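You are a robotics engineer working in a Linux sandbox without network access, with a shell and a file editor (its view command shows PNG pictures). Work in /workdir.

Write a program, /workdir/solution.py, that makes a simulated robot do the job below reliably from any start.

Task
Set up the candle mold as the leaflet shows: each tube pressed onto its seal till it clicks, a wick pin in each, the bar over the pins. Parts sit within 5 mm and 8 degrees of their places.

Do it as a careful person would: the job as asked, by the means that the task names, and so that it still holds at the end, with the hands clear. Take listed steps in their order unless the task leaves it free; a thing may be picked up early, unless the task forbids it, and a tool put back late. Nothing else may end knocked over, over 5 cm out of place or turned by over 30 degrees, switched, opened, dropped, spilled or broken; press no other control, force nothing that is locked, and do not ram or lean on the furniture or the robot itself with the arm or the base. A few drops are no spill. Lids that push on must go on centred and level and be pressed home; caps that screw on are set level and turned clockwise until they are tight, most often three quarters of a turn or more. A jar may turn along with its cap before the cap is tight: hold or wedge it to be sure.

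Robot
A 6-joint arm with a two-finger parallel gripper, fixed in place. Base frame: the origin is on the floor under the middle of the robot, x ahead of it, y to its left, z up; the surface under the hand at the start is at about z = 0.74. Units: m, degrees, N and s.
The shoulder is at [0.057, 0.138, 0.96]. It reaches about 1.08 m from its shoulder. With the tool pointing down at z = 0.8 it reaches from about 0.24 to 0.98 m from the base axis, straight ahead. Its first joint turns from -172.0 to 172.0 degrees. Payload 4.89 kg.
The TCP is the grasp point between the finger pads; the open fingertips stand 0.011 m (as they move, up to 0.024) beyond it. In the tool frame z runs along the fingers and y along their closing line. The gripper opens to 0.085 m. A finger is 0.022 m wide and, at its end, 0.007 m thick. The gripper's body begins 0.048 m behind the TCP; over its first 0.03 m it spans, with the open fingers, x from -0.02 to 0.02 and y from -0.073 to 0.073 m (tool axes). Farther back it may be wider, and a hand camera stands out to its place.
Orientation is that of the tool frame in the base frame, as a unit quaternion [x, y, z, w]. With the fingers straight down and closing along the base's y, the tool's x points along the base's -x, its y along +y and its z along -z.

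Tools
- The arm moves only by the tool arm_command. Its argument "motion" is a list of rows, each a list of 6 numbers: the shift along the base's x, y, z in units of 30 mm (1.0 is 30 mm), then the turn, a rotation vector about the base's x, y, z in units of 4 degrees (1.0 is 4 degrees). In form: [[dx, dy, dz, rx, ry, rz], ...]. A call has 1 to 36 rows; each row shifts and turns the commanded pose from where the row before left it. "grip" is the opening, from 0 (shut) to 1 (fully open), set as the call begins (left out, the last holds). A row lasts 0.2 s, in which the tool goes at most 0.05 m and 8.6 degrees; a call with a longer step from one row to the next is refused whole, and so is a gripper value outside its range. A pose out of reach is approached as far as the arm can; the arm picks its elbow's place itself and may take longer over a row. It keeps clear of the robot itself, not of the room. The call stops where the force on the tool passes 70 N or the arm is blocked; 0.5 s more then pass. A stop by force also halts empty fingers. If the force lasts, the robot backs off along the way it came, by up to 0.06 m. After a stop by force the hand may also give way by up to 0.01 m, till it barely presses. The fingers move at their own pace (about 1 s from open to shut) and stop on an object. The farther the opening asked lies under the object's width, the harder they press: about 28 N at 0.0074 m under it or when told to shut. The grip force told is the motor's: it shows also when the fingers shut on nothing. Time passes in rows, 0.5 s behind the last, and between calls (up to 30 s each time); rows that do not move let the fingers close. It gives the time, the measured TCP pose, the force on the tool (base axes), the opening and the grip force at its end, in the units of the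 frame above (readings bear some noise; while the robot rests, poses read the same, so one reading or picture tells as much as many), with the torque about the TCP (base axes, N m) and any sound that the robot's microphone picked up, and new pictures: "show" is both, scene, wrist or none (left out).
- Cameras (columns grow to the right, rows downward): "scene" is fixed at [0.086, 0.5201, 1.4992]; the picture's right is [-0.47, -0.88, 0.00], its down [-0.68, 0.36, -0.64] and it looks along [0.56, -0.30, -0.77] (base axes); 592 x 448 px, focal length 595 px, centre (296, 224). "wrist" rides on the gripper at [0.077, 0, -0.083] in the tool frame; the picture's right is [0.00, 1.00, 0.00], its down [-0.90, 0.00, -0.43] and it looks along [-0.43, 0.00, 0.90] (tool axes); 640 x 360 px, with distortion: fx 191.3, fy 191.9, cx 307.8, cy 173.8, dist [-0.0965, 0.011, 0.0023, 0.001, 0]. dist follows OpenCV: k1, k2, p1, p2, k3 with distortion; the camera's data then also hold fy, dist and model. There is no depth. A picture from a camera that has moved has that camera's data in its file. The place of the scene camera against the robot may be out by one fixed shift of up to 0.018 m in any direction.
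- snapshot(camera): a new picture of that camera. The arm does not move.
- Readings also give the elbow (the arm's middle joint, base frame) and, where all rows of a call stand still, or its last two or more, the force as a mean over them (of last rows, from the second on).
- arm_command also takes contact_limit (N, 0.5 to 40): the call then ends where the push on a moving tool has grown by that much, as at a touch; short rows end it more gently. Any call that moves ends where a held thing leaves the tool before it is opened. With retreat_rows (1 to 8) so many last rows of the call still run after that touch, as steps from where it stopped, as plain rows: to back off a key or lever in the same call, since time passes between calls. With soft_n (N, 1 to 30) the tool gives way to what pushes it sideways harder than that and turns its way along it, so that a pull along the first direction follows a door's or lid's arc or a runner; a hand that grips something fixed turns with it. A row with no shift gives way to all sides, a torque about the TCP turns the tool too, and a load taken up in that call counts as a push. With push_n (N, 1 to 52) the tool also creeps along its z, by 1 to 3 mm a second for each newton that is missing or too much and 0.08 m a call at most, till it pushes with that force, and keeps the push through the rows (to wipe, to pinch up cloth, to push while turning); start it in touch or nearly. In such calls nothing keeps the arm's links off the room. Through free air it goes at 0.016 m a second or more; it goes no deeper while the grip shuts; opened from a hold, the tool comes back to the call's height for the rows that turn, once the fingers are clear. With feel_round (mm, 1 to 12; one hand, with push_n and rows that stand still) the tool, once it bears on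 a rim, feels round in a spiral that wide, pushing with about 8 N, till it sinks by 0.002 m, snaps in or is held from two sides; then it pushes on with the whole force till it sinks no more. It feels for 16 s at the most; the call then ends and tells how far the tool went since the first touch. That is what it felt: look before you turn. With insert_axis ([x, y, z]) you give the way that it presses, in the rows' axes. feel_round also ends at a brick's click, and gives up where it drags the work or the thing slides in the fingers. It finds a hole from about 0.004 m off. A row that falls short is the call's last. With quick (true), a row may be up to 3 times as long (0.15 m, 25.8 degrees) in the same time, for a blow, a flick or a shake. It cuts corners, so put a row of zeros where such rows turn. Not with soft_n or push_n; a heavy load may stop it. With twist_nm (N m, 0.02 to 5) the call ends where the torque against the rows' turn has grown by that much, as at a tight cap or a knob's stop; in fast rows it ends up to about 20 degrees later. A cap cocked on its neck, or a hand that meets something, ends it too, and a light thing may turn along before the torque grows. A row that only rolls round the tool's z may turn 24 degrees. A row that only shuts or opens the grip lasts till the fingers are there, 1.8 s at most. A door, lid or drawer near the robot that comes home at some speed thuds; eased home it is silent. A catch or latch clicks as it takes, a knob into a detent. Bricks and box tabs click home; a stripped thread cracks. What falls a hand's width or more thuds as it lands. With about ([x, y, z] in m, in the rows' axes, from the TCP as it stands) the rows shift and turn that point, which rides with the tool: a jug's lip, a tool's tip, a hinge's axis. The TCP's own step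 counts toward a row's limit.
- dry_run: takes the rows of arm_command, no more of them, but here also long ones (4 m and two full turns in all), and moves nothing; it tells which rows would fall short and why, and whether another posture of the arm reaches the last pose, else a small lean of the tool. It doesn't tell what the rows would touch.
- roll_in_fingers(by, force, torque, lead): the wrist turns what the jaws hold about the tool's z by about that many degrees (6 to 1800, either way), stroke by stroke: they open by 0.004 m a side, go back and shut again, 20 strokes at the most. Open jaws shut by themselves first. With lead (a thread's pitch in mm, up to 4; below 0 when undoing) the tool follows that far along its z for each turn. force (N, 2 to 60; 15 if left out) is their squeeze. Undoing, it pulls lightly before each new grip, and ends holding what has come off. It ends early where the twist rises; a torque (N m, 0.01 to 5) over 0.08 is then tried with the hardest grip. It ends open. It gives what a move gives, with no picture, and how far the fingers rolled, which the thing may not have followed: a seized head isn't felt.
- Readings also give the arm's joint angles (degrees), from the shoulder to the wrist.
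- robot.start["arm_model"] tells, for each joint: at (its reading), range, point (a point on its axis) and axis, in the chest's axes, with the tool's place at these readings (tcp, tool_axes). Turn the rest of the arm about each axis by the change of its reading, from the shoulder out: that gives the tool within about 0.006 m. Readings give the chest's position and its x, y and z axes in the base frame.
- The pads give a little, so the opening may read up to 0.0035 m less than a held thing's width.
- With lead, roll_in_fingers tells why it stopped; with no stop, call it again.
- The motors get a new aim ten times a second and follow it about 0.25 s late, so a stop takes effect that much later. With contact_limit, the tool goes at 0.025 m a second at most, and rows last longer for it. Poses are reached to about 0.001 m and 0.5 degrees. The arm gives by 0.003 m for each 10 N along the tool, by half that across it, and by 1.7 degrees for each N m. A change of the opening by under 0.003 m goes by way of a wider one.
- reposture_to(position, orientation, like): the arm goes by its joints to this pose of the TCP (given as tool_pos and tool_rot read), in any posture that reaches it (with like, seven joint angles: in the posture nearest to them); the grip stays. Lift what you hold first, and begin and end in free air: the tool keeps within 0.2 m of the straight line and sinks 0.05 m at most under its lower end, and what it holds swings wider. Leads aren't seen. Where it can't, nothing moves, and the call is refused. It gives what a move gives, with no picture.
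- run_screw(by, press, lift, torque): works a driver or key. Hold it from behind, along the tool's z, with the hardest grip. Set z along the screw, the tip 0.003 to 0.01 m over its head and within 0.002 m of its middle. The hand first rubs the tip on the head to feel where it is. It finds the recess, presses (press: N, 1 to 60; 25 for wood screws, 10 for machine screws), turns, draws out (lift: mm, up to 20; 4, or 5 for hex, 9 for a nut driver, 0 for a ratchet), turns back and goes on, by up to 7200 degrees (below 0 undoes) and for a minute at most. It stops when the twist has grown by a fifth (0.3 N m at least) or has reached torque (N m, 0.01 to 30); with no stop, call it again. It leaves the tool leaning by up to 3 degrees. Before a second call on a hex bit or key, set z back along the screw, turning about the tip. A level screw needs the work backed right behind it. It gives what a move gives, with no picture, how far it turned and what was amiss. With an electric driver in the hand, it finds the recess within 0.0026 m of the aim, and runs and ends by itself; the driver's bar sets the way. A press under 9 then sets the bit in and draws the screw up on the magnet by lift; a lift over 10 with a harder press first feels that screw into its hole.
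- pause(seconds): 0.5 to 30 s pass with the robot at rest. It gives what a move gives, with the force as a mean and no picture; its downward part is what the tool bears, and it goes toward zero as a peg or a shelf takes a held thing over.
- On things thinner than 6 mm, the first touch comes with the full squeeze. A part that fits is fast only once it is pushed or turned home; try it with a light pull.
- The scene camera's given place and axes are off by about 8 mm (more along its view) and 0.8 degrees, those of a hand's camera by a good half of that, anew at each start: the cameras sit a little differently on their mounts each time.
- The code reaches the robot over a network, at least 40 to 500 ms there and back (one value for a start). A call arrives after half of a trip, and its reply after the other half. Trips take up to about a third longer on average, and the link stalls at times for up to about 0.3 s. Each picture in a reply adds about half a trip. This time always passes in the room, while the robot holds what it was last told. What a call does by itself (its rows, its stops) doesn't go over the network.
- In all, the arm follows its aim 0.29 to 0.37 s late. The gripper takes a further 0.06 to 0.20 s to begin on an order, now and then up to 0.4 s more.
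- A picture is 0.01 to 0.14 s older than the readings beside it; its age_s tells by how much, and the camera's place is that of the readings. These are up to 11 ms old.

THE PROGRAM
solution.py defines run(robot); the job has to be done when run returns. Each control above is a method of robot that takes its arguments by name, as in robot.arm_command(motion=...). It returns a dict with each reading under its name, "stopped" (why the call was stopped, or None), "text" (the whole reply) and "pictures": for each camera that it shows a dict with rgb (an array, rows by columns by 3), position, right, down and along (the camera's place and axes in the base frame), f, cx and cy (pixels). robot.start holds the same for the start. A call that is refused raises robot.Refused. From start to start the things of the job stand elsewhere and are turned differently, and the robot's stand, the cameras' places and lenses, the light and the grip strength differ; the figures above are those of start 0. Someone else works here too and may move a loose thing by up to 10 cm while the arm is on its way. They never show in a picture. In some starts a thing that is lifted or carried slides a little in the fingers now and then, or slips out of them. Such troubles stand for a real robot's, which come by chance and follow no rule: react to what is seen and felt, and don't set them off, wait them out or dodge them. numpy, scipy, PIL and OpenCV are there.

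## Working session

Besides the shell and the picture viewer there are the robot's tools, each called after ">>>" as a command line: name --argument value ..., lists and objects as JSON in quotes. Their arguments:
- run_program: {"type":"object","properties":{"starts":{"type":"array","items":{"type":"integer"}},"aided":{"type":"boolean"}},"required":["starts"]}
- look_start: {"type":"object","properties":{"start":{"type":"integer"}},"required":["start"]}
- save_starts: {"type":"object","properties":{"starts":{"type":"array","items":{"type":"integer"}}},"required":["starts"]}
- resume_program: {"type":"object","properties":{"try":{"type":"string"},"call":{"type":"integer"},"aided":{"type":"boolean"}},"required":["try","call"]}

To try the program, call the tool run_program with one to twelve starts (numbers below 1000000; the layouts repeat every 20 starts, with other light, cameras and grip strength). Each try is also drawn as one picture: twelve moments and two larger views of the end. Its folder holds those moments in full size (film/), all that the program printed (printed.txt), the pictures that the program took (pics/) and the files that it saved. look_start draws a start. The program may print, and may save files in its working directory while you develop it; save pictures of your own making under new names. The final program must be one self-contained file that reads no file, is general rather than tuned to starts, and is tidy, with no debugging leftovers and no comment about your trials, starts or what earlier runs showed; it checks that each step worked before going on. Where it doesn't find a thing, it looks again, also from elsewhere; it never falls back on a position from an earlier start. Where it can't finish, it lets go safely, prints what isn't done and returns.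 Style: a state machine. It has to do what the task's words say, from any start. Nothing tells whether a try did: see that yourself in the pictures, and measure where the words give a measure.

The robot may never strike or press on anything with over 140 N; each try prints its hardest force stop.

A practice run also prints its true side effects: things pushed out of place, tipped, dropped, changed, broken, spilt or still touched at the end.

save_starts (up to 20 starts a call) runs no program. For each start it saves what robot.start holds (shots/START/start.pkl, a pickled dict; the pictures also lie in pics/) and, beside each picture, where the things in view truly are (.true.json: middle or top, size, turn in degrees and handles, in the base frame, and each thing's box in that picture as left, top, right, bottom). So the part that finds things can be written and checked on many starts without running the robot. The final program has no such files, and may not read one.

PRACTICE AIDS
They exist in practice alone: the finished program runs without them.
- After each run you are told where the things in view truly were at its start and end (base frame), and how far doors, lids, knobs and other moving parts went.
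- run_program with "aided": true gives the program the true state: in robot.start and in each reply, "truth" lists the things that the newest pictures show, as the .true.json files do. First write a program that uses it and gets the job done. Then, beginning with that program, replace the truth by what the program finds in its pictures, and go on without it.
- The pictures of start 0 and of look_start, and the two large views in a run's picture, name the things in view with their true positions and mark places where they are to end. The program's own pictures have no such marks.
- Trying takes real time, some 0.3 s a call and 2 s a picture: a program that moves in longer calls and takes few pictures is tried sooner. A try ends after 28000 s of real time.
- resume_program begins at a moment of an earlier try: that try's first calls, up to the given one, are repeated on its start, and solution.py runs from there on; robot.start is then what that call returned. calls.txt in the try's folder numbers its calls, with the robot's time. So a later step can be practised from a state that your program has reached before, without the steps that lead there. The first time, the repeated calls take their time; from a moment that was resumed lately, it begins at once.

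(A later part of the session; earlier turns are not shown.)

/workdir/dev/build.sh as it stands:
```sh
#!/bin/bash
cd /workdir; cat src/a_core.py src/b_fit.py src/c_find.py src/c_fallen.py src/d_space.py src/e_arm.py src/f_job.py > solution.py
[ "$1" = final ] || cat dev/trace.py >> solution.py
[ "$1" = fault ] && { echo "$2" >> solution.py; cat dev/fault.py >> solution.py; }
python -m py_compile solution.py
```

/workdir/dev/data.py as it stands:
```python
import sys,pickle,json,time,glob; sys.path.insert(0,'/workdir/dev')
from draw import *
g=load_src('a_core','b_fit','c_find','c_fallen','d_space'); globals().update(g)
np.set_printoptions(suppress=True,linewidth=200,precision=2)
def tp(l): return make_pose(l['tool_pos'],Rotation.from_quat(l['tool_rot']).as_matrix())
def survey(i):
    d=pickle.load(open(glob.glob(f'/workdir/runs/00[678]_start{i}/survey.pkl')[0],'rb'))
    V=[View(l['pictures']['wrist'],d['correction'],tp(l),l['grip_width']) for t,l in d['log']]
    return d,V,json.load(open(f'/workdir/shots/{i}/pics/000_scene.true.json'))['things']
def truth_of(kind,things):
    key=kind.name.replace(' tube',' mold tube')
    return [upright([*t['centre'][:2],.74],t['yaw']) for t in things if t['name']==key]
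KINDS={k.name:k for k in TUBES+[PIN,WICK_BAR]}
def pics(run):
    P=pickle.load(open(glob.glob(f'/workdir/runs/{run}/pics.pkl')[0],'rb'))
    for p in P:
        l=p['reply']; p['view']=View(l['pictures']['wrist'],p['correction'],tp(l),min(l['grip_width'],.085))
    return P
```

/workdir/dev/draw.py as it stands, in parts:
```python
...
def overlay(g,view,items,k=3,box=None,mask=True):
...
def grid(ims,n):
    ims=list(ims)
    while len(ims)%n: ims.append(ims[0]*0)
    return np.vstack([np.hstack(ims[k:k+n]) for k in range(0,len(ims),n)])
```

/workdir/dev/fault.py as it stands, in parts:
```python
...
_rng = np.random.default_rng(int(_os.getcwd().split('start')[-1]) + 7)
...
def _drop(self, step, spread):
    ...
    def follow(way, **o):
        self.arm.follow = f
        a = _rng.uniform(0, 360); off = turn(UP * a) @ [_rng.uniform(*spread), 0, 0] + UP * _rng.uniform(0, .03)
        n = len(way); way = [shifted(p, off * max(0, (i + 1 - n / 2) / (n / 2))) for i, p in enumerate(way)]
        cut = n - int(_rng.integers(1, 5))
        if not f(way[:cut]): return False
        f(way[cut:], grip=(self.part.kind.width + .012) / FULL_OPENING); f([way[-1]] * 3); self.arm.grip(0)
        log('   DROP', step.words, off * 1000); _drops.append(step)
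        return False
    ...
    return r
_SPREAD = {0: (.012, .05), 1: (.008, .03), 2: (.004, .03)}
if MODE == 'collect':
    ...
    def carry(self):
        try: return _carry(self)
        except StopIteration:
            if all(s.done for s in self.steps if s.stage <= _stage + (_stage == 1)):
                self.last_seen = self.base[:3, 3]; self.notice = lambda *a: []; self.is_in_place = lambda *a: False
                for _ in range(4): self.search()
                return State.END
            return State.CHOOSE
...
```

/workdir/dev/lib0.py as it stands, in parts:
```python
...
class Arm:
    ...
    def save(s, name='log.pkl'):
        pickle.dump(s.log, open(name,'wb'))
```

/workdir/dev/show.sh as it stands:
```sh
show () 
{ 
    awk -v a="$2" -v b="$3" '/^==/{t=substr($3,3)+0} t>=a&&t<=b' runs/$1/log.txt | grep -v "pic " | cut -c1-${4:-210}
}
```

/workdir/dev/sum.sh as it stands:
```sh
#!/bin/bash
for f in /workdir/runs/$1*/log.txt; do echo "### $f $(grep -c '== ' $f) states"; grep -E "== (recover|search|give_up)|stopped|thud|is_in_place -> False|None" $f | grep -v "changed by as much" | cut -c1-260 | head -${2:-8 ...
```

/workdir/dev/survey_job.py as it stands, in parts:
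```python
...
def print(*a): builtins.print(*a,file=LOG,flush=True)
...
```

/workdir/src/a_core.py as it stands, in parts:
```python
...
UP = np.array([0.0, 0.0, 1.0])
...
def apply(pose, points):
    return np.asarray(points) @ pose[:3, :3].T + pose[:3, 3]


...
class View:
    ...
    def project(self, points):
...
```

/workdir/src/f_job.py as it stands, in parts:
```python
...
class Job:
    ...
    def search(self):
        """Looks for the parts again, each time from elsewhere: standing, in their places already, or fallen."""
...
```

>>> run_program --starts '[5,8,10,13,18,19]' --aided true

```text
start 5: the program ran to its end; ended at 528 s after 237 calls; force stops 0; side effects: none; picture: runs/017_start5/film.png
truly, at the start (base frame, m): wick pin middle [0.513, 0.151, 0.792], turned 90.0 degrees; wick pin middle [0.631, 0.049, 0.792], turned -134.0 degrees; wick pin middle [0.77, 0.341, 0.792], turned 172.0 degrees; wick bar middle [0.438, 0.281, 0.747], turned 106.0 degrees; round mold tube middle [0.326, 0.458, 0.777], turned 142.0 degrees; square mold tube middle [0.585, 0.207, 0.777], turned -131.0 degrees; six-sided mold tube middle [0.584, 0.5, 0.777], turned -5.0 degrees
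truly, at the end (base frame, m): wick pin middle [0.573, 0.389, 0.812], turned 125.0 degrees; wick pin middle [0.626, 0.337, 0.812], turned -101.0 degrees; wick pin middle [0.678, 0.283, 0.812], turned 172.0 degrees; wick bar middle [0.626, 0.336, 0.834], turned 135.0 degrees; round mold tube middle [0.573, 0.389, 0.79], turned 127.0 degrees; square mold tube middle [0.626, 0.336, 0.79], turned -45.0 degrees; six-sided mold tube middle [0.679, 0.283, 0.79], turned -46.0 degrees; candle mold leaflet middle [0.811, 0.536, 0.873], turned -45.0 degrees

start 8: the program ran to its end; ended at 681 s after 320 calls; force stops 0; side effects: none; picture: runs/017_start8/film.png
truly, at the start (base frame, m): wick pin middle [0.912, 0.235, 0.792], turned -47.0 degrees; wick pin middle [0.804, 0.021, 0.792], turned 126.0 degrees; wick pin middle [0.735, 0.195, 0.792], turned -76.0 degrees; wick bar middle [0.58, 0.273, 0.747], turned 145.0 degrees; round mold tube middle [0.549, 0.497, 0.777], turned 158.0 degrees; square mold tube middle [0.637, 0.455, 0.777], turned -148.0 degrees; six-sided mold tube middle [0.792, 0.357, 0.777], turned -96.0 degrees; corrugated card middle [0.327, 0.578, 0.756], turned -45.0 degrees
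truly, at the end (base frame, m): wick pin middle [0.786, 0.247, 0.812], turned -41.0 degrees; wick pin middle [0.732, 0.301, 0.812], turned 141.0 degrees; wick pin middle [0.678, 0.354, 0.812], turned -63.0 degrees; wick bar middle [0.731, 0.3, 0.834], turned 135.0 degrees; round mold tube middle [0.679, 0.354, 0.79], turned 143.0 degrees; square mold tube middle [0.732, 0.301, 0.79], turned -135.0 degrees; six-sided mold tube middle [0.785, 0.248, 0.79], turned -106.0 degrees; candle mold leaflet middle [0.892, 0.505, 0.873], turned -48.0 degrees

start 10: the program ran to its end; ended at 465 s after 229 calls; force stops 0; side effects: none; picture: runs/017_start10/film.png
truly, at the start (base frame, m): wick pin middle [0.553, 0.25, 0.792], turned 2.0 degrees; wick pin middle [0.554, 0.158, 0.792], turned 110.0 degrees; wick pin middle [0.839, -0.033, 0.792], turned -121.0 degrees; wick bar middle [0.743, 0.207, 0.747], turned -1.0 degrees; round mold tube middle [0.713, 0.002, 0.777], turned -117.0 degrees; square mold tube middle [0.653, -0.132, 0.777], turned -18.0 degrees; six-sided mold tube middle [0.557, -0.215, 0.777], turned -24.0 degrees; candle mold leaflet middle [0.378, 0.036, 0.873], turned 89.0 degrees
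truly, at the end (base frame, m): wick pin middle [0.62, -0.02, 0.812], turned -28.0 degrees; wick pin middle [0.62, 0.13, 0.812], turned 109.0 degrees; wick pin middle [0.62, 0.055, 0.812], turned -121.0 degrees; wick bar middle [0.621, 0.055, 0.834], turned -90.0 degrees; round mold tube middle [0.62, -0.02, 0.79], turned -118.0 degrees; square mold tube middle [0.62, 0.055, 0.79], turned 0.0 degrees; six-sided mold tube middle [0.62, 0.13, 0.79], turned -90.0 degrees; candle mold leaflet middle [0.378, 0.036, 0.873], turned 89.0 degrees

start 13: the program ran to its end; ended at 706 s after 293 calls; force stops 0; side effects: none; picture: runs/017_start13/film.png
truly, at the start (base frame, m): wick pin middle [0.504, -0.316, 0.792], turned 162.0 degrees; wick pin middle [0.553, -0.771, 0.792], turned -126.0 degrees; wick pin middle [0.499, -0.609, 0.792], turned 25.0 degrees; wick bar middle [0.68, -0.559, 0.747], turned -123.0 degrees; round mold tube middle [0.803, -0.261, 0.777], turned -123.0 degrees; square mold tube middle [0.888, -0.276, 0.777], turned -51.0 degrees; six-sided mold tube middle [0.737, -0.216, 0.777], turned 10.0 degrees
truly, at the end (base frame, m): wick pin middle [0.654, -0.448, 0.812], turned 169.0 degrees; wick pin middle [0.601, -0.501, 0.812], turned -113.0 degrees; wick pin middle [0.707, -0.396, 0.812], turned 54.0 degrees; wick bar middle [0.654, -0.449, 0.834], turned -135.0 degrees; round mold tube middle [0.707, -0.396, 0.79], turned -139.0 degrees; square mold tube middle [0.654, -0.449, 0.79], turned -135.0 degrees; six-sided mold tube middle [0.601, -0.502, 0.79], turned -15.0 degrees; candle mold leaflet middle [0.863, -0.6, 0.873], turned -133.0 degrees

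start 18: the program ran to its end; ended at 715 s after 186 calls; force stops 0; side effects: none; picture: runs/017_start18/film.png
truly, at the start (base frame, m): wick pin middle [0.784, 0.235, 0.792], turned 94.0 degrees; wick pin middle [0.794, 0.314, 0.792], turned -126.0 degrees; wick pin middle [0.746, 0.37, 0.792], turned -93.0 degrees; wick bar middle [0.574, 0.192, 0.747], turned 129.0 degrees; round mold tube middle [0.483, 0.581, 0.777], turned 30.0 degrees; square mold tube middle [0.394, 0.329, 0.777], turned -89.0 degrees; six-sided mold tube middle [0.434, 0.495, 0.777], turned 87.0 degrees
truly, at the end (base frame, m): wick pin middle [0.794, 0.314, 0.792], turned -126.0 degrees; wick pin middle [0.746, 0.37, 0.792], turned -93.0 degrees; wick bar middle [0.574, 0.192, 0.747], turned 129.0 degrees; round mold tube middle [0.573, 0.389, 0.79], turned 15.0 degrees; square mold tube middle [0.626, 0.336, 0.791], turned -135.0 degrees; six-sided mold tube middle [0.679, 0.283, 0.79], turned 75.0 degrees; candle mold leaflet middle [0.833, 0.514, 0.873], turned -44.0 degrees
Stopped: no part for the next step was found that the hand can take.
Not done: the square tube on its seal; a wick pin in the round tube; a wick pin in the square tube; a wick pin in the six-sided tube; the bar over the pins

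start 19: the program ran to its end; ended at 579 s after 265 calls; force stops 0; side effects: none; picture: runs/017_start19/film.png
truly, at the start (base frame, m): wick pin middle [0.606, 0.237, 0.792], turned -40.0 degrees; wick pin middle [0.769, 0.292, 0.792], turned 50.0 degrees; wick pin middle [0.841, 0.184, 0.792], turned -20.0 degrees; wick bar middle [0.441, 0.25, 0.747], turned 175.0 degrees; round mold tube middle [0.386, 0.66, 0.777], turned 90.0 degrees; square mold tube middle [0.455, 0.494, 0.777], turned -138.0 degrees; six-sided mold tube middle [0.535, 0.656, 0.777], turned 13.0 degrees; corrugated card middle [0.185, 0.649, 0.756], turned -45.0 degrees; daisy blotter middle [0.249, 0.713, 0.755], turned -45.0 degrees; sheet rest middle [0.249, 0.713, 0.747], turned -45.0 degrees; corrugated card middle [0.312, 0.776, 0.756], turned -45.0 degrees; candle mold leaflet middle [0.776, 0.493, 0.873], turned -43.0 degrees
truly, at the end (base frame, m): wick pin middle [0.643, 0.319, 0.812], turned -39.0 degrees; wick pin middle [0.59, 0.371, 0.812], turned 66.0 degrees; wick pin middle [0.537, 0.426, 0.812], turned 9.0 degrees; wick bar middle [0.59, 0.371, 0.834], turned 135.0 degrees; round mold tube middle [0.537, 0.424, 0.79], turned 60.0 degrees; square mold tube middle [0.59, 0.371, 0.79], turned -135.0 degrees; six-sided mold tube middle [0.643, 0.318, 0.79], turned -46.0 degrees; candle mold leaflet middle [0.776, 0.493, 0.873], turned -43.0 degrees
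```

```bash
cd /workdir; source dev/show.sh; dev/sum.sh 017 14 | cut -c1-170; show 017_start18 150 330 200 | grep -v "grip': 1.0" | head -90
```

```text
### /workdir/runs/017_start10/log.txt 52 states
== recover t=77.6 cpu=16 the round tube on its seal
== search t=80.5 cpu=16 the round tube on its seal
### /workdir/runs/017_start13/log.txt 62 states
     #83 31 {} [ 876.7 -286.3  930.2] err [222.3 163.2  75.5] F [-0.3, -1.2, 0.6] g 0.0001  stopped in row 11: the held thing left the tool; the commanded pose is now the
== recover t=203.5 cpu=22 the square tube on its seal
== search t=206.8 cpu=22 the square tube on its seal
== search t=224.7 cpu=27 the square tube on its seal
== search t=370.8 cpu=48 the square tube on the table
### /workdir/runs/017_start18/log.txt 41 states
== recover t=193.1 cpu=22 the square tube on its seal
== search t=197.2 cpu=22 the square tube on its seal
== search t=212.3 cpu=27 the square tube on its seal
== search t=260.6 cpu=46 the square tube on its seal
== search t=319.9 cpu=66 the square tube on its seal
== search t=367.1 cpu=92 the square tube on its seal
== search t=439.4 cpu=124 the square tube on its seal
== search t=484.6 cpu=129 the square tube on its seal
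== search t=533.2 cpu=149 the square tube on its seal
== search t=593.6 cpu=170 the square tube on its seal
== search t=640.7 cpu=197 the square tube on its seal
== give_up t=714.8 cpu=231 the square tube on its seal
### /workdir/runs/017_start19/log.txt 60 states
     #85 32 {} [535.4 656.5 920.4] err [-109.   338.3   65.6] F [0.1, -0.7, 1.5] g 0.0  stopped in row 8: the held thing left the tool; the commanded pose is now the meas
== recover t=207.4 cpu=22 the six-sided tube on its seal
== search t=210.9 cpu=22 the six-sided tube on its seal
     #227 23 {} [440.2 250.  874.2] err [-150.7 -121.3  -44.9] F [-0.5, 0.0, 1.4] g 0.0  stopped in row 7: the held thing left the tool; the commanded pose is now the mea
== recover t=493.7 cpu=38 the bar over the pins
== search t=497.6 cpu=38 the bar over the pins
### /workdir/runs/017_start5/log.txt 52 states
== recover t=133.1 cpu=20 the square tube on its seal
== search t=135.8 cpu=20 the square tube on its seal
### /workdir/runs/017_start8/log.txt 70 states
== recover t=74.8 cpu=16 the round tube on its seal
== search t=77.1 cpu=16 the round tube on its seal
     #80 19 {} [656.5 421.8 868.9] err [-74.9 120.7  16.1] F [0.6, 0.5, 0.8] g 0.0  stopped in row 10: the held thing left the tool; the commanded pose is now the measure
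== recover t=172.8 cpu=28 the square tube on its seal
== search t=176.6 cpu=28 the square tube on its seal
== search t=190.4 cpu=33 the square tube on its seal
== search t=327.3 cpu=57 the square tube on the table
== search t=339.3 cpu=62 the square tube on the table
== release t=154.8 cpu=20 the six-sided tube on its seal
     #64 1 {'grip': 0.6835294117647058} [676.8 283.8 815.1] err [-1.   0.  -0.6] F [0.1, -0.9, 0.6] g 0.0584  
     #65 8 {} [677.5 283.  903.7] err [-0.3 -0.8  0. ] F [0.3, 0.9, 0.2] g 0.0584  
       true [0.679, 0.283, 0.79] 75.0 0 in tool [  1.5  -1.1 113.7]
   in place [678.2 283.5 750.8] y-44.7 t0.0 seen [100. 100. 100.] found [100. 100. 100.] [-0.1  0.2]
   is_in_place -> True
== choose t=160.0 cpu=20 the six-sided tube on its seal
   plan -> [0.0926, [393.3 329.  803.8] y1.1 t180.0]
== approach t=160.0 cpu=20 the square tube on its seal
   plan -> [0.0926, [393.3 329.  803.8] y1.1 t180.0]
       true [0.394, 0.329, 0.777] -89.0 0 in tool [  0.6  -0.2 102.1]
   notice -> [square tube [394.1 329.8 738.8] y1.0 t0.0]
   plan -> [0.0929, [394.1 329.8 803.8] y1.0 t180.0]
== grip t=164.9 cpu=22 the square tube on its seal
     #69 1 {'grip': 0.6823529411764705} [394.  328.4 879.1] err [ 0.7 -0.6 -0.7] F [0.6, -0.5, -0.1] g 0.0586  
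     #70 5 {} [394.5 329.2 843.7] err [ 0.4 -0.6 -0.1] F [-0.1, -0.2, -0.7] g 0.0586  
       true [0.394, 0.329, 0.777] -89.0 0 in tool [-0.   0.4 66.5]
   fit [393.8 329.7 738.8] y1.3 t0.0 seen [100. 100. 100.] found [ 97.  95. 100.]
     #72 11 {'contact_limit': 5} [394.4 330.3 804.8] err [0.6 0.6 1. ] F [-0.3, -0.2, -0.1] g 0.0586  
       true [0.394, 0.329, 0.777] -89.0 0 in tool [-0.3  1.4 27.8]
   fit [393.8 329.9 738.8] y1.0 t0.0 seen [100. 100. 100.] found [ 89.  85. 100.]
     #74 1 {'contact_limit': 5} [394.6 330.6 803.4] err [ 0.8  0.7 -0.4] F [0.0, -0.2, -0.3] g 0.0586  
     #78 1 {'grip': 0.0} [393.3 330.  803.8] err [-0.5  0.1  0. ] F [0.0, -0.1, 1.0] g 0.0403  
       true [0.394, 0.33, 0.778] -89.0 0 in tool [ 0.8 -0.  25.8]
   fit [394.  330.5 738.8] y1.9 t0.0 seen [ 58.  55. 100.] found [ 95. 100. 100.]
     #80 5 {} [394.1 329.4 816.3] err [ 0.3 -0.5  0.5] F [1.6, 0.1, 0.4] g 0.0403  
== carry t=185.6 cpu=22 the square tube on its seal
       true [0.395, 0.329, 0.79] -89.0 0 in tool [ 0.9  0.4 26.2]
   held [ 0.7 -0.6 27.5] -> (array([ 0.6, -0.8, 27.6]), array([ 0.1, -0.1, -0.1]))  [ 58.  55. 100.] found [ 95. 100. 100.]
     #82 26 {} [623.6 334.6 853.5] err [-0.7 -1.7 -0.3] F [0.1, 0.0, -0.6] g 0.0001  
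   bring_over -> False
== recover t=193.1 cpu=22 the square tube on its seal
     #83 1 {'grip': 0.6823529411764705} [623.6 334.5 853.5] err [-0.7 -1.8 -0.3] F [0.1, 0.2, -0.1] g 0.0578  
     #84 6 {} [623.7 334.8 901. ] err [-0.7 -1.6 -0.8] F [0.0, -0.2, -0.6] g 0.0578  
== choose t=197.2 cpu=22 the square tube on its seal
== search t=197.2 cpu=22 the square tube on its seal
       true [0.626, 0.336, 0.791] -135.0 0 in tool [ -19.2 -199.5  195.5]
       true [0.626, 0.336, 0.791] -135.0 0 in tool [-20.9  -1.  194.8]
       true [0.626, 0.336, 0.791] -135.0 0 in tool [-20.1 200.1 195.6]
   notice -> [wick bar [573.9 192.6 738.8] y129.4 t0.0, wick pin [793.7 314.1 738.8] y-45.0 t0.0, wick pin [745.1 369.9 738.8] y-45.0 t0.0, wick pin [783.4 235.7 738.8] y-45.0 t0.0]
== choose t=212.3 cpu=27 the square tube on its seal
== search t=212.3 cpu=27 the square tube on its seal
       true [0.626, 0.336, 0.791] -135.0 0 in tool [ 92.2  69.  115.9]
       true [0.626, 0.336, 0.791] -135.0 0 in tool [130.4  15.4 145.8]
       true [0.626, 0.336, 0.791] -135.0 0 in tool [-24.5  47.8 197.6]
       true [0.626, 0.336, 0.791] -135.0 0 in tool [ 39.6  -1.1 113.8]
       true [0.626, 0.336, 0.791] -135.0 0 in tool [-26.3 -48.6 197.5]
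       true [0.626, 0.336, 0.791] -135.0 0 in tool [  46.3 -117.4  144.9]
   notice -> [wick bar [573.9 192.5 738.8] y129.3 t0.0, wick pin [793.7 314.1 738.8] y-45.0 t0.0, wick pin [745.  369.9 738.8] y-45.0 t0.0, wick pin [783.4 235.8 738.8] y-45.0 t0.0]
   fallen [829.8 378.2 777.9] y-115.9 t98.3 seen [70.  0.] found [41.  0.] [31.  0.]
   fallen [899.1 324.1 768.2] y-137.4 t87.0 seen [66. 67.] found [44. 20.] [31. 13.]
   fallen [814.1 400.4 771.8] y44.2 t89.4 seen [ 76. 100.] found [42. 62.] [34. 57.]
   notice_fallen -> False
== choose t=260.6 cpu=46 the square tube on its seal
== search t=260.6 cpu=46 the square tube on its seal
       true [0.626, 0.336, 0.791] -135.0 0 in tool [ -53.9 -248.   145.4]
       true [0.626, 0.336, 0.791] -135.0 0 in tool [ 205.3 -198.4  144.7]
       true [0.626, 0.336, 0.791] -135.0 0 in tool [231.2 173.4 144.7]
       true [0.626, 0.336, 0.791] -135.0 0 in tool [ 53.4 248.9 144.4]
   notice -> [wick bar [573.8 192.3 738.8] y129.3 t0.0, wick pin [793.5 314.  738.8] y-45.0 t0.0, wick pin [744.9 369.9 738.8] y-45.0 t0.0, wick pin [783.3 235.6 738.8] y-45.0 t0.0]
   fallen [895.5 322.6 770.2] y-134.2 t84.1 seen [52. 58.] found [38. 17.] [30. 12.]
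   notice_fallen -> False
== choose t=319.9 cpu=66 the square tube on its seal
== search t=319.9 cpu=66 the square tube on its seal
       true [0.626, 0.336, 0.791] -135.0 0 in tool [322.7  -1.2 124.2]
       true [0.626, 0.336, 0.791] -135.0 0 in tool [179.4  57.6 125.5]
       true [0.626, 0.336, 0.791] -135.0 0 in tool [-76.4 113.6 156.2]
       true [0.626, 0.336, 0.791] -135.0 0 in tool [-276.5   -4.2  126.6]
       true [0.626, 0.336, 0.791] -135.0 0 in tool [  24.7 -224.2  124.2]
   notice -> [wick bar [573.8 192.4 738.8] y129.3 t0.0, wick pin [793.7 314.2 738.8] y-45.0 t0.0, wick pin [745.  370.  738.8] y-45.0 t0.0, wick pin [783.4 235.8 738.8] y-45.0 t0.0]
   notice_fallen -> False
```

```bash
cd /workdir; python - <<'E'
s=open('dev/fault.py').read()
s=s.replace("_SPREAD = {0: (.012, .05), 1: (.008, .03), 2: (.004, .03)}","_SPREAD = globals().get('SPREAD', {0: (.012, .05), 1: (.008, .03), 2: (.004, .03)})")
s=s.replace("cut = n - int(_rng.integers(1, 5))","cut = n - int(_rng.integers(1, globals().get('CUT', 5)))")
s=s.replace("self.is_in_place = lambda *a: False","self.is_in_place = lambda *a: False; self.notice_fallen = lambda: False")
s=s.replace("for _ in range(4): self.search()","for _ in range(2): self.search()")
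open('dev/fault.py','w').write(s)
E
dev/build.sh fault "MODE='collect'; CUT=2; SPREAD={0:(.002,.016),1:(.0,.008),2:(.0,.005)}"; cat dev/t_fallen.py | head -40; cat dev/draw.py
```

```text
from data import *
def known_of(base,V,things):
    lf=find_leaflet(V,base); row=base@upright([0,.15,0])
    K=[leaflet_prism(lf,-.214,.214),Prism(base,rectangle(PLATE[0]+.04,PLATE[1],0),PLATE[2])]
    for t in things:
        k=KINDS.get(t['name'].replace(' mold',''))
        if k and t['tilt']<1.5 and t['centre'][2]<.84: K+=prisms_of(Part(k,upright(np.array(t['centre'])-UP*(k.height/2+.001),t['yaw'])))
    return K
def fallen_truth(P):
    T={}
    for p in P:
        for t in p['reply']['truth']: T[(t['name'],tuple(np.round(t['centre'],2)))]=t
    return list(T.values())
if __name__=='__main__':
  ims=[]
  for r in sys.argv[1:]:
    P=[p for p in pics(r) if 'search' in p['where']][-18:]; base=P[0]['base']; V=[p['view'] for p in P[:9]]
    things=fallen_truth(P); K=known_of(base,V,things)
    F=[t for t in things if t['name'].replace(' mold','') in KINDS and (t['tilt']>=1.5 or t['centre'][2]>=.84)]
    for name in {t['name'] for t in F}:
        kind=KINDS[name.replace(' mold','')]; t0=time.time()
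        print(r,name,[(t['centre'],t['tilt']) for t in F if t['name']==name])
        for pose in likely_poses(kind,V,base,(.38,.3),K):
            m=fit_fallen(kind,fit_fallen(kind,pose,V).pose,V); opp=[x.closeness for x in g['LAST'] if x.pose[:3,2]@m.pose[:3,2]<0]; opp=max(opp,key=lambda c:c[0]+.5*c[1]) if opp else ''; c=apply(m.pose,UP*kind.height/2)
            t=min(F,key=lambda t:np.linalg.norm(t['centre']-c)); e=(c-t['centre'])*1000
            if t['name']==name and np.linalg.norm(e)<30 or (np.linalg.norm(e)>30 and m.closeness[0]>.2): print('    ',t['name'][:6],'moved %.0f'%(1000*np.linalg.norm(c-apply(pose,UP*kind.height/2))),'err',e.round(1),'tilt %.0f/%d'%(tilt_of(m.pose),t['tilt']),'found',m.found,'close',m.closeness,'flipped',opp)
            if t['name']==name and np.linalg.norm(e)<30:
                v=max(V,key=lambda v:v.scale(c)*v.shows(v.project(c))*(abs(v.project(c)-v.centre)<[200,120]).all()); x,y=np.clip(v.project(c)-65,0,[510,230]).astype(int)
                ims.append(overlay(g,v,[(fallen_outline(kind),m.pose)],3,(x,y,130,130)))
  cv2.imwrite('/workdir/v/a.png',grid(ims,4))
import numpy as np, cv2
def load_src(*names):
    g={}
    exec(''.join(open(f'/workdir/src/{n}.py').read() for n in names),g)
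    return g
def overlay(g,view,items,k=3,box=None,mask=True):
    im=np.clip(view.rgb[...,::-1],0,255).astype(np.uint8).copy()
    im=cv2.resize(im,None,fx=k,fy=k,interpolation=cv2.INTER_CUBIC)
    if mask:
        cs,_=cv2.findContours(cv2.resize(view.clear,None,fx=k,fy=k,interpolation=cv2.INTER_NEAREST),cv2.RETR_LIST,cv2.CHAIN_APPROX_NONE)
        cv2.drawContours(im,cs,-1,(255,255,0),1)
    for outline,pose in items:
        for j,e in enumerate(outline(g['apply'](g['inverse'](pose),view.eye))):
            for p in view.project(g['apply'](pose,e.points)):
                cv2.circle(im,tuple(np.round((p+.5)*k-.5).astype(int)),1,[(255,0,255),(255,0,0),(0,0,255),(0,0,255),(0,255,255)][j%5],-1)
    if box is not None:
        x,y,w,h=box; im=im[y*k:(y+h)*k,x*k:(x+w)*k]
    return im
def grid(ims,n):
    ims=list(ims)
    while len(ims)%n: ims.append(ims[0]*0)
    return np.vstack([np.hstack(ims[k:k+n]) for k in range(0,len(ims),n)])
```

>>> run_program --starts '[21,24,27,30,33,22,25]' --aided true

```text
start 21: the program ran to its end; ended at 227 s after 93 calls; force stops 0; side effects: none; picture: runs/018_start21/film.png
truly, at the start (base frame, m): wick pin middle [0.73, 0.095, 0.792], turned 59.0 degrees; wick pin middle [0.562, 0.175, 0.792], turned 159.0 degrees; wick pin middle [0.676, 0.184, 0.792], turned -120.0 degrees; wick bar middle [0.49, 0.238, 0.747], turned -140.0 degrees; round mold tube middle [0.52, 0.57, 0.777], turned 60.0 degrees; square mold tube middle [0.662, 0.436, 0.777], turned -110.0 degrees; six-sided mold tube middle [0.425, 0.298, 0.777], turned -166.0 degrees; candle mold leaflet middle [0.748, 0.557, 0.873], turned -46.0 degrees; corrugated card middle [0.185, 0.649, 0.756], turned -45.0 degrees
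truly, at the end (base frame, m): wick pin middle [0.73, 0.095, 0.792], turned 59.0 degrees; wick pin middle [0.562, 0.175, 0.792], turned 159.0 degrees; wick pin middle [0.676, 0.184, 0.792], turned -120.0 degrees; wick bar middle [0.49, 0.238, 0.747], turned -140.0 degrees; round mold tube middle [0.572, 0.228, 0.761], turned -168.0 degrees; square mold tube middle [0.621, 0.347, 0.793], turned -141.0 degrees; six-sided mold tube middle [0.695, 0.238, 0.763], turned -131.0 degrees; candle mold leaflet middle [0.748, 0.557, 0.873], turned -46.0 degrees

start 24: the program ran to its end; ended at 263 s after 103 calls; force stops 0; side effects: none; picture: runs/018_start24/film.png
truly, at the start (base frame, m): wick pin middle [0.57, 0.219, 0.792], turned -171.0 degrees; wick pin middle [0.958, 0.107, 0.792], turned 3.0 degrees; wick pin middle [0.953, 0.235, 0.792], turned 117.0 degrees; wick bar middle [0.811, 0.443, 0.747], turned -30.0 degrees; round mold tube middle [0.603, 0.598, 0.777], turned -52.0 degrees; square mold tube middle [0.691, 0.579, 0.777], turned -128.0 degrees; six-sided mold tube middle [0.599, 0.351, 0.777], turned -91.0 degrees
truly, at the end (base frame, m): wick pin middle [0.57, 0.219, 0.792], turned -171.0 degrees; wick pin middle [0.958, 0.107, 0.792], turned 3.0 degrees; wick bar middle [0.813, 0.445, 0.747], turned -29.0 degrees; round mold tube middle [0.811, 0.41, 0.77], turned -59.0 degrees; square mold tube middle [0.772, 0.357, 0.795], turned 116.0 degrees; six-sided mold tube middle [0.839, 0.266, 0.794], turned -95.0 degrees; candle mold leaflet middle [0.954, 0.523, 0.873], turned -45.0 degrees

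start 27: the program ran to its end; ended at 212 s after 94 calls; force stops 0; side effects: none; picture: runs/018_start27/film.png
truly, at the start (base frame, m): wick pin middle [0.662, 0.191, 0.792], turned 49.0 degrees; wick pin middle [0.837, 0.087, 0.792], turned -146.0 degrees; wick pin middle [0.652, 0.111, 0.792], turned 32.0 degrees; wick bar middle [0.735, 0.352, 0.747], turned -36.0 degrees; round mold tube middle [0.569, 0.2, 0.777], turned -40.0 degrees; square mold tube middle [0.596, 0.547, 0.777], turned -27.0 degrees; six-sided mold tube middle [0.496, 0.477, 0.777], turned -160.0 degrees
truly, at the end (base frame, m): wick pin middle [0.662, 0.191, 0.792], turned 49.0 degrees; wick pin middle [0.837, 0.087, 0.792], turned -146.0 degrees; wick pin middle [0.652, 0.111, 0.792], turned 32.0 degrees; wick bar middle [0.736, 0.355, 0.747], turned -34.0 degrees; round mold tube middle [0.777, 0.272, 0.762], turned -134.0 degrees; square mold tube middle [0.902, 0.092, 0.761], turned 152.0 degrees; six-sided mold tube middle [0.755, 0.083, 0.761], turned 158.0 degrees; candle mold leaflet middle [0.866, 0.446, 0.873], turned -42.0 degrees

start 30: the program ran to its end; ended at 341 s after 143 calls; force stops 0; side effects: none; picture: runs/018_start30/film.png
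truly, at the start (base frame, m): wick pin middle [0.553, 0.25, 0.792], turned 2.0 degrees; wick pin middle [0.554, 0.158, 0.792], turned 110.0 degrees; wick pin middle [0.839, -0.033, 0.792], turned -121.0 degrees; wick bar middle [0.743, 0.207, 0.747], turned -1.0 degrees; round mold tube middle [0.713, 0.002, 0.777], turned -117.0 degrees; square mold tube middle [0.653, -0.132, 0.777], turned -18.0 degrees; six-sided mold tube middle [0.557, -0.215, 0.777], turned -24.0 degrees; candle mold leaflet middle [0.378, 0.036, 0.873], turned 89.0 degrees
truly, at the end (base frame, m): wick pin middle [0.553, 0.25, 0.792], turned 2.0 degrees; wick pin middle [0.554, 0.158, 0.792], turned 110.0 degrees; wick pin middle [0.839, -0.033, 0.792], turned -121.0 degrees; wick bar middle [0.743, 0.207, 0.747], turned -1.0 degrees; round mold tube middle [0.626, -0.024, 0.792], turned -90.0 degrees; square mold tube middle [0.62, 0.055, 0.791], turned 0.0 degrees; six-sided mold tube middle [0.62, 0.13, 0.791], turned -89.0 degrees; candle mold leaflet middle [0.378, 0.036, 0.873], turned 89.0 degrees

start 33: the program crashed; ended at 85 s after 33 calls; force stops 0; side effects: cm tube0 is still touched; picture: runs/018_start33/film.png
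truly, at the start (base frame, m): wick pin middle [0.504, -0.316, 0.792], turned 162.0 degrees; wick pin middle [0.553, -0.771, 0.792], turned -126.0 degrees; wick pin middle [0.499, -0.609, 0.792], turned 25.0 degrees; wick bar middle [0.68, -0.559, 0.747], turned -123.0 degrees; round mold tube middle [0.803, -0.261, 0.777], turned -123.0 degrees; square mold tube middle [0.888, -0.276, 0.777], turned -51.0 degrees; six-sided mold tube middle [0.737, -0.216, 0.777], turned 10.0 degrees; corrugated card middle [0.932, -0.044, 0.756], turned -135.0 degrees
truly, at the end (base frame, m): wick pin middle [0.504, -0.316, 0.792], turned 162.0 degrees; wick pin middle [0.553, -0.771, 0.792], turned -126.0 degrees; wick pin middle [0.499, -0.609, 0.792], turned 25.0 degrees; wick bar middle [0.68, -0.559, 0.747], turned -123.0 degrees; round mold tube middle [0.805, -0.262, 0.789], turned -124.0 degrees; square mold tube middle [0.888, -0.276, 0.777], turned -51.0 degrees; six-sided mold tube middle [0.737, -0.216, 0.777], turned 10.0 degrees; daisy blotter middle [0.996, -0.107, 0.755], turned -135.0 degrees; sheet rest middle [0.996, -0.107, 0.747], turned -135.0 degrees; corrugated card middle [0.932, -0.044, 0.756], turned -135.0 degrees; corrugated card middle [1.059, -0.171, 0.756], turned -135.0 degrees; candle mold leaflet middle [0.863, -0.6, 0.873], turned -133.0 degrees; wing nut middle [1.054, 0.099, 0.749], turned -115.0 degrees
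Traceback (most recent call last):
  File "solution.py", line 1569, in run
    try: j.run()
         ~~~~~^^
  File "solution.py", line 1034, in run
    state = getattr(self, state.name.lower())()
  File "solution.py", line 1527, in g
    r = f(self, *a, **k)
  File "solution.py", line 1446, in put_down
    if not self.holding() or self.bring_over(self.step):
                             ~~~~~~~~~~~~~~~^^^^^^^^^^^
  File "solution.py", line 1596, in bring_over
    if step.stage < _stage: return _bring(self, step)
       ^^^^^^^^^^^^^^^^^^^
TypeError: '<' not supported between instances of 'NoneType' and 'int'

start 22: the program ran to its end; ended at 358 s after 182 calls; force stops 0; side effects: none; picture: runs/018_start22/film.png
truly, at the start (base frame, m): wick pin middle [0.581, 0.587, 0.792], turned 169.0 degrees; wick pin middle [0.765, 0.389, 0.792], turned -22.0 degrees; wick pin middle [0.73, 0.436, 0.792], turned -33.0 degrees; wick bar middle [0.725, 0.227, 0.747], turned 162.0 degrees; round mold tube middle [0.475, 0.276, 0.777], turned 157.0 degrees; square mold tube middle [0.555, 0.193, 0.777], turned -137.0 degrees; six-sided mold tube middle [0.371, 0.489, 0.777], turned 32.0 degrees
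truly, at the end (base frame, m): wick pin middle [0.537, 0.436, 0.787], turned 80.0 degrees; wick pin middle [0.627, 0.409, 0.812], turned -33.0 degrees; wick pin middle [0.604, 0.279, 0.749], turned 177.0 degrees; wick bar middle [0.627, 0.411, 0.834], turned 132.0 degrees; round mold tube middle [0.573, 0.46, 0.79], turned 172.0 degrees; square mold tube middle [0.626, 0.407, 0.79], turned -135.0 degrees; six-sided mold tube middle [0.679, 0.354, 0.79], turned 15.0 degrees; candle mold leaflet middle [0.812, 0.589, 0.873], turned -43.0 degrees

start 25: the program ran to its end; ended at 519 s after 251 calls; force stops 0; side effects: none; picture: runs/018_start25/film.png
truly, at the start (base frame, m): wick pin middle [0.513, 0.151, 0.792], turned 90.0 degrees; wick pin middle [0.631, 0.049, 0.792], turned -134.0 degrees; wick pin middle [0.77, 0.341, 0.792], turned 172.0 degrees; wick bar middle [0.438, 0.281, 0.747], turned 106.0 degrees; round mold tube middle [0.326, 0.458, 0.777], turned 142.0 degrees; square mold tube middle [0.585, 0.207, 0.777], turned -131.0 degrees; six-sided mold tube middle [0.584, 0.5, 0.777], turned -5.0 degrees; corrugated card middle [0.22, 0.614, 0.756], turned -45.0 degrees; daisy blotter middle [0.284, 0.677, 0.755], turned -45.0 degrees; sheet rest middle [0.284, 0.677, 0.747], turned -45.0 degrees; corrugated card middle [0.348, 0.741, 0.756], turned -45.0 degrees
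truly, at the end (base frame, m): wick pin middle [0.839, 0.218, 0.749], turned 92.0 degrees; wick pin middle [0.624, 0.336, 0.812], turned 7.0 degrees; wick pin middle [0.448, 0.272, 0.756], turned 148.0 degrees; wick bar middle [0.438, 0.28, 0.747], turned 106.0 degrees; round mold tube middle [0.573, 0.389, 0.79], turned 127.0 degrees; square mold tube middle [0.626, 0.336, 0.79], turned -136.0 degrees; six-sided mold tube middle [0.679, 0.283, 0.79], turned -46.0 degrees; corrugated card middle [0.22, 0.614, 0.756], turned -45.0 degrees; daisy blotter middle [0.284, 0.677, 0.755], turned -45.0 degrees
Stopped: too many tries have failed.
Not done: the bar over the pins
```

```bash
cd /workdir; source dev/show.sh; show 018_start33 55 100 220 | cut -c1-220; grep -h DROP runs/018_*/log.txt; python - <<'E'
from PIL import Image
ims=[Image.open(f'/workdir/runs/018_start{i}/film.png').crop((640,620,1280,980)) for i in (21,24,27,30,22,25)]
im=Image.new('RGB',(1280,1080))
for k,i in enumerate(ims): im.paste(i,(k%2*640,k//2*360))
im.save('/workdir/v/a.png')
E
```

```text
== grip t=65.4 cpu=16 the round tube on its seal
     #22 1 {'grip': 0.6823529411764705} [ 806.2 -262.7  882.9] err [ 2.1 -0.9  2.8] F [-0.8, -0.4, -0.2] g 0.0583  
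     #23 5 {} [ 803.5 -260.3  844.5] err [0.5 1.2 0.4] F [0.6, -0.6, -0.1] g 0.0583  
       true [0.803, -0.261, 0.777] -123.0 0 in tool [-0.8 -0.1 67.1]
   fit [ 804.5 -261.7  739.1] y-135.0 t0.0 seen [100. 100. 100.] found [78. 81. 92.]
     #26 11 {'contact_limit': 5} [ 805.6 -262.1  805.1] err [ 1.1 -0.4  1. ] F [-0.2, 0.2, -0.5] g 0.0583  
       true [0.803, -0.261, 0.777] -123.0 0 in tool [-2.3  1.6 28.1]
   fit [ 804.8 -261.4  739.1] y-135.0 t0.0 seen [100. 100. 100.] found [59. 81. 67.]
     #28 1 {'contact_limit': 5} [ 805.5 -262.3  804.1] err [ 0.7 -0.9  0. ] F [0.9, 0.1, 0.9] g 0.0583  
     #30 1 {'grip': 0.0} [ 805.2 -261.4  804.4] err [ 0.4 -0.   0.3] F [-0.6, 0.0, 0.3] g 0.0409  
       true [0.805, -0.261, 0.778] -124.0 0 in tool [-0.5 -0.1 26.4]
   fit [ 805.9 -260.4  739.1] y-135.0 t0.0 seen [ 72.  72. 100.] found [74. 83. 50.]
     #32 5 {} [ 805.4 -262.5  815.7] err [ 0.6 -1.1 -0.4] F [0.1, 0.6, -1.3] g 0.0409  
== carry t=83.6 cpu=16 the round tube on its seal
       true [0.805, -0.262, 0.789] -124.0 0 in tool [-0.7  0.1 26.7]
   held [-0.6 -1.1 27.8] -> None  [ 75.  75. 100.] found [ 54.  71. 100.]
== recover t=84.5 cpu=17 the round tube on its seal
== put_down t=84.5 cpu=17 the round tube on its seal
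   rests_for -> [round tube [ 611.8 -124.4  739.1] y-135.0 t0.0, round tube [ 611.8 -124.4  739.1] y-135.0 t0.0]
   DROP the round tube on its seal [  8.6 -11.5  23. ]
   DROP the six-sided tube on its seal [2.6 0.5 9.9]
   DROP the square tube on its seal [ 10.9 -10.8  16. ]
   DROP a wick pin in the round tube [ 3.9  1.3 15.6]
   DROP a wick pin in the square tube [-0.1  1.   0.6]
   DROP a wick pin in the six-sided tube [-2.4  1.9  0.7]
   DROP the bar over the pins [ 0.3  3.9 18.5]
   DROP the six-sided tube on its seal [ 2.4 -1.7 20.2]
   DROP the square tube on its seal [-11.3   2.    1.2]
   DROP the round tube on its seal [ 4.2  1.4 29.4]
   DROP a wick pin in the round tube [ 2.4  3.9 11.3]
   DROP a wick pin in the square tube [-2.4  4.9 29.2]
   DROP a wick pin in the six-sided tube [ 5.3 -1.1 24.9]
   DROP the round tube on its seal [14.2  0.4  7.3]
   DROP the six-sided tube on its seal [-5.1 -7.1 23.7]
   DROP the square tube on its seal [10.7 -9.9 15.6]
   DROP the square tube on its seal [ -3.2 -10.8   2.1]
   DROP the six-sided tube on its seal [-1.9 -6.2 13.5]
   DROP the round tube on its seal [ 2.9 -0.4  5.5]
```

View /workdir/v/a.png

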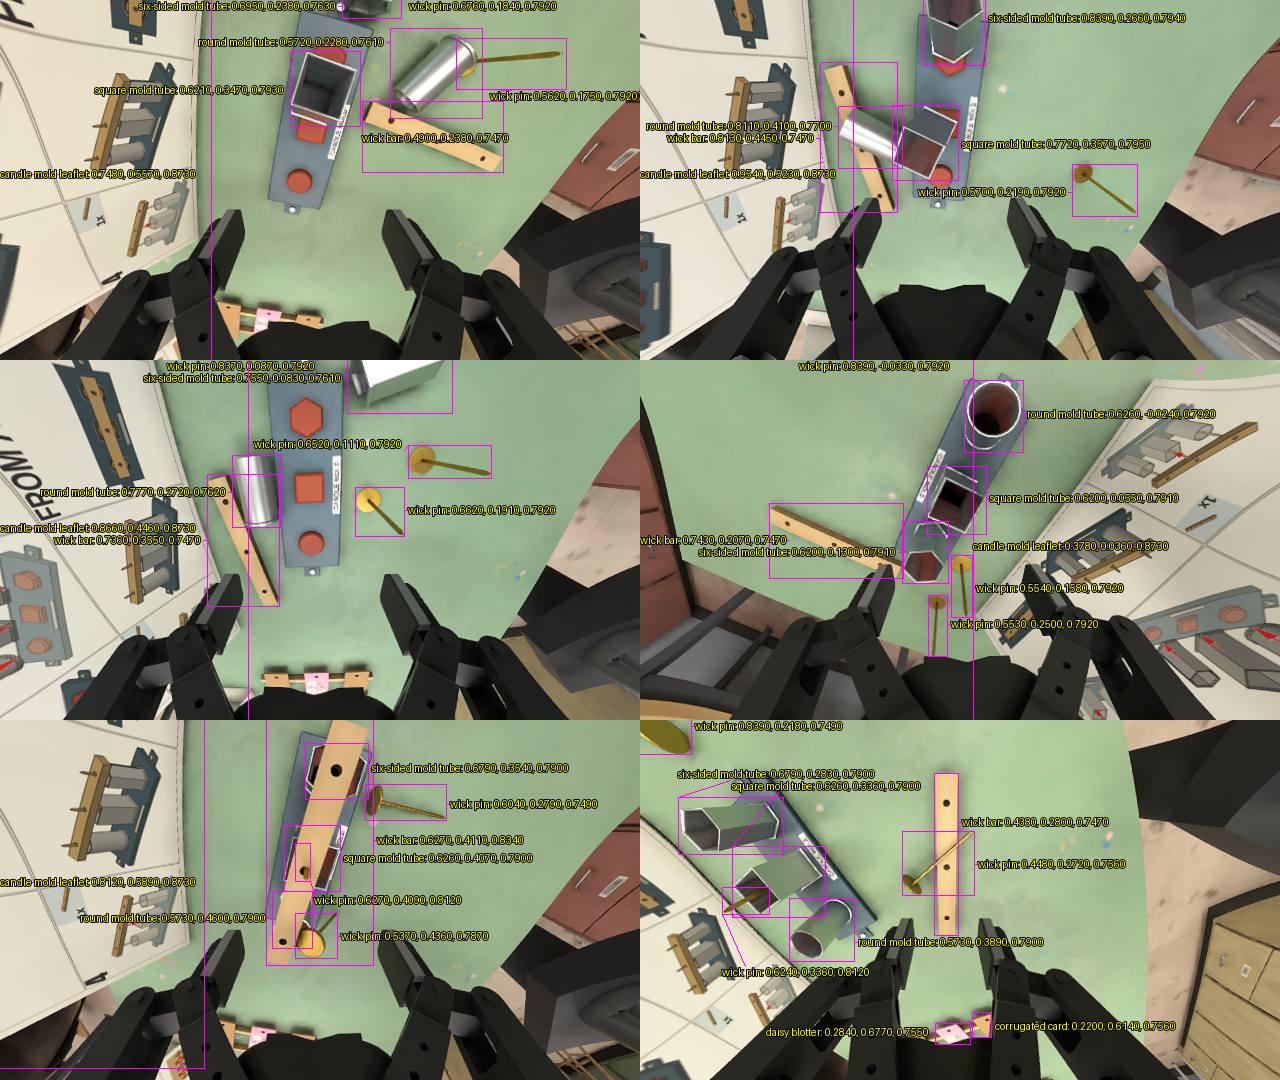

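```bash
cd /workdir; cat > dev/t_v.py <<'E'
from data import *
run=sys.argv[1]; P=pics(run); ims=[]
print(P[-1]['correction']*[1000,1000,1000,1,1,1], P[-1]['base'][:3,3]*1000)
for i in map(int,sys.argv[2:]):
    p=P[i]; v=p['view']; kind=KINDS[p['part'][0]]
    pose=v.tool@p['hold'] if p['where'][-2] in('measure_hold',) or 'measure_hold' in p['where'] else p['part'][1]
    c=apply(pose,UP*kind.height*.8); x,y=np.clip(v.project(c)-[105,90],0,[430,180]).astype(int)
    print(i,p['where'],p['reply']['pictures']['wrist'].get('age_s'))
    ims.append(overlay(g,v,[(kind.outline,pose)],3,(x,y,210,180)))
cv2.imwrite('/workdir/v/a.png',grid(ims,2))
E
grep -c . runs/018_start33/log.txt; grep "pic " runs/018_start33/log.txt | tail -6; head -50 runs/018_start33/log.txt | grep -v "pic\|grip': 1" | cut -c1-300; python dev/t_v.py 018_start33 -4 -3 -2 -1
```

```text
55
     pic 8 #19
     pic 9 #21
     pic 10 #25
     pic 11 #27
     pic 12 #31
     pic 13 #33
== find_base t=0.0 cpu=0 
     #1 7 {} [ 628.4  134.9 1050. ] err [-0.2  0.5  0. ] F [0.6, -0.4, 0.6] g 0.0854  
== calibrate t=8.2 cpu=0 
   notice -> [wick bar [ 679.5 -559.8  739.1] y-122.7 t0.0, wick pin [ 503.9 -316.4  739.1] y-135.0 t0.0, wick pin [ 498.8 -609.4  739.1] y-135.0 t0.0, square tube [ 889.2 -276.4  739.1] y-140.4 t0.0, six-sided tube [ 737.7 -215.8  739.1] y-109.5 t0.0, round tube [ 804.1 -261.8  739.1] y-135.0 t0.0,
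== choose t=50.2 cpu=13 
   plan -> [0.0812, [ 804.1 -261.8  804.1] y-60.0 t180.0]
   plan -> [0.1610, [ 889.2 -276.4  804.1] y-50.4 t180.0]
   plan -> [0.1516, [ 737.7 -215.8  804.1] y-49.5 t180.0]
== approach t=50.2 cpu=13 the round tube on its seal
   plan -> [0.0812, [ 804.1 -261.8  804.1] y-60.0 t180.0]
   notice -> [square tube [ 888.8 -276.5  739.1] y-50.6 t0.0, six-sided tube [ 737.6 -215.6  739.1] y-111.1 t0.0, round tube [ 803.  -261.5  739.1] y-135.0 t0.0]
   plan -> [0.0063, [ 803.  -261.5  804.1] y-60.0 t180.0]
== grip t=65.4 cpu=16 the round tube on its seal
     #22 1 {'grip': 0.6823529411764705} [ 806.2 -262.7  882.9] err [ 2.1 -0.9  2.8] F [-0.8, -0.4, -0.2] g 0.0583  
     #23 5 {} [ 803.5 -260.3  844.5] err [0.5 1.2 0.4] F [0.6, -0.6, -0.1] g 0.0583  
       true [0.803, -0.261, 0.777] -123.0 0 in tool [-0.8 -0.1 67.1]
   fit [ 804.5 -261.7  739.1] y-135.0 t0.0 seen [100. 100. 100.] found [78. 81. 92.]
     #26 11 {'contact_limit': 5} [ 805.6 -262.1  805.1] err [ 1.1 -0.4  1. ] F [-0.2, 0.2, -0.5] g 0.0583  
       true [0.803, -0.261, 0.777] -123.0 0 in tool [-2.3  1.6 28.1]
   fit [ 804.8 -261.4  739.1] y-135.0 t0.0 seen [100. 100. 100.] found [59. 81. 67.]
     #28 1 {'contact_limit': 5} [ 805.5 -262.3  804.1] err [ 0.7 -0.9  0. ] F [0.9, 0.1, 0.9] g 0.0583  
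     #30 1 {'grip': 0.0} [ 805.2 -261.4  804.4] err [ 0.4 -0.   0.3] F [-0.6, 0.0, 0.3] g 0.0409  
       true [0.805, -0.261, 0.778] -124.0 0 in tool [-0.5 -0.1 26.4]
   fit [ 805.9 -260.4  739.1] y-135.0 t0.0 seen [ 72.  72. 100.] found [74. 83. 50.]
     #32 5 {} [ 805.4 -262.5  815.7] err [ 0.6 -1.1 -0.4] F [0.1, 0.6, -1.3] g 0.0409  
== carry t=83.6 cpu=16 the round tube on its seal
[0.11 1.79 3.47 0.02 0.25 0.03] [ 654.17 -449.65  739.06]
-4 ['grip', '<genexpr>', 'still_there'] 0.033
-3 ['grip', '<genexpr>', 'still_there'] 0.023
-2 ['grip', 'still_there'] 0.041
-1 ['carry', 'carry', 'measure_hold'] 0.034
```

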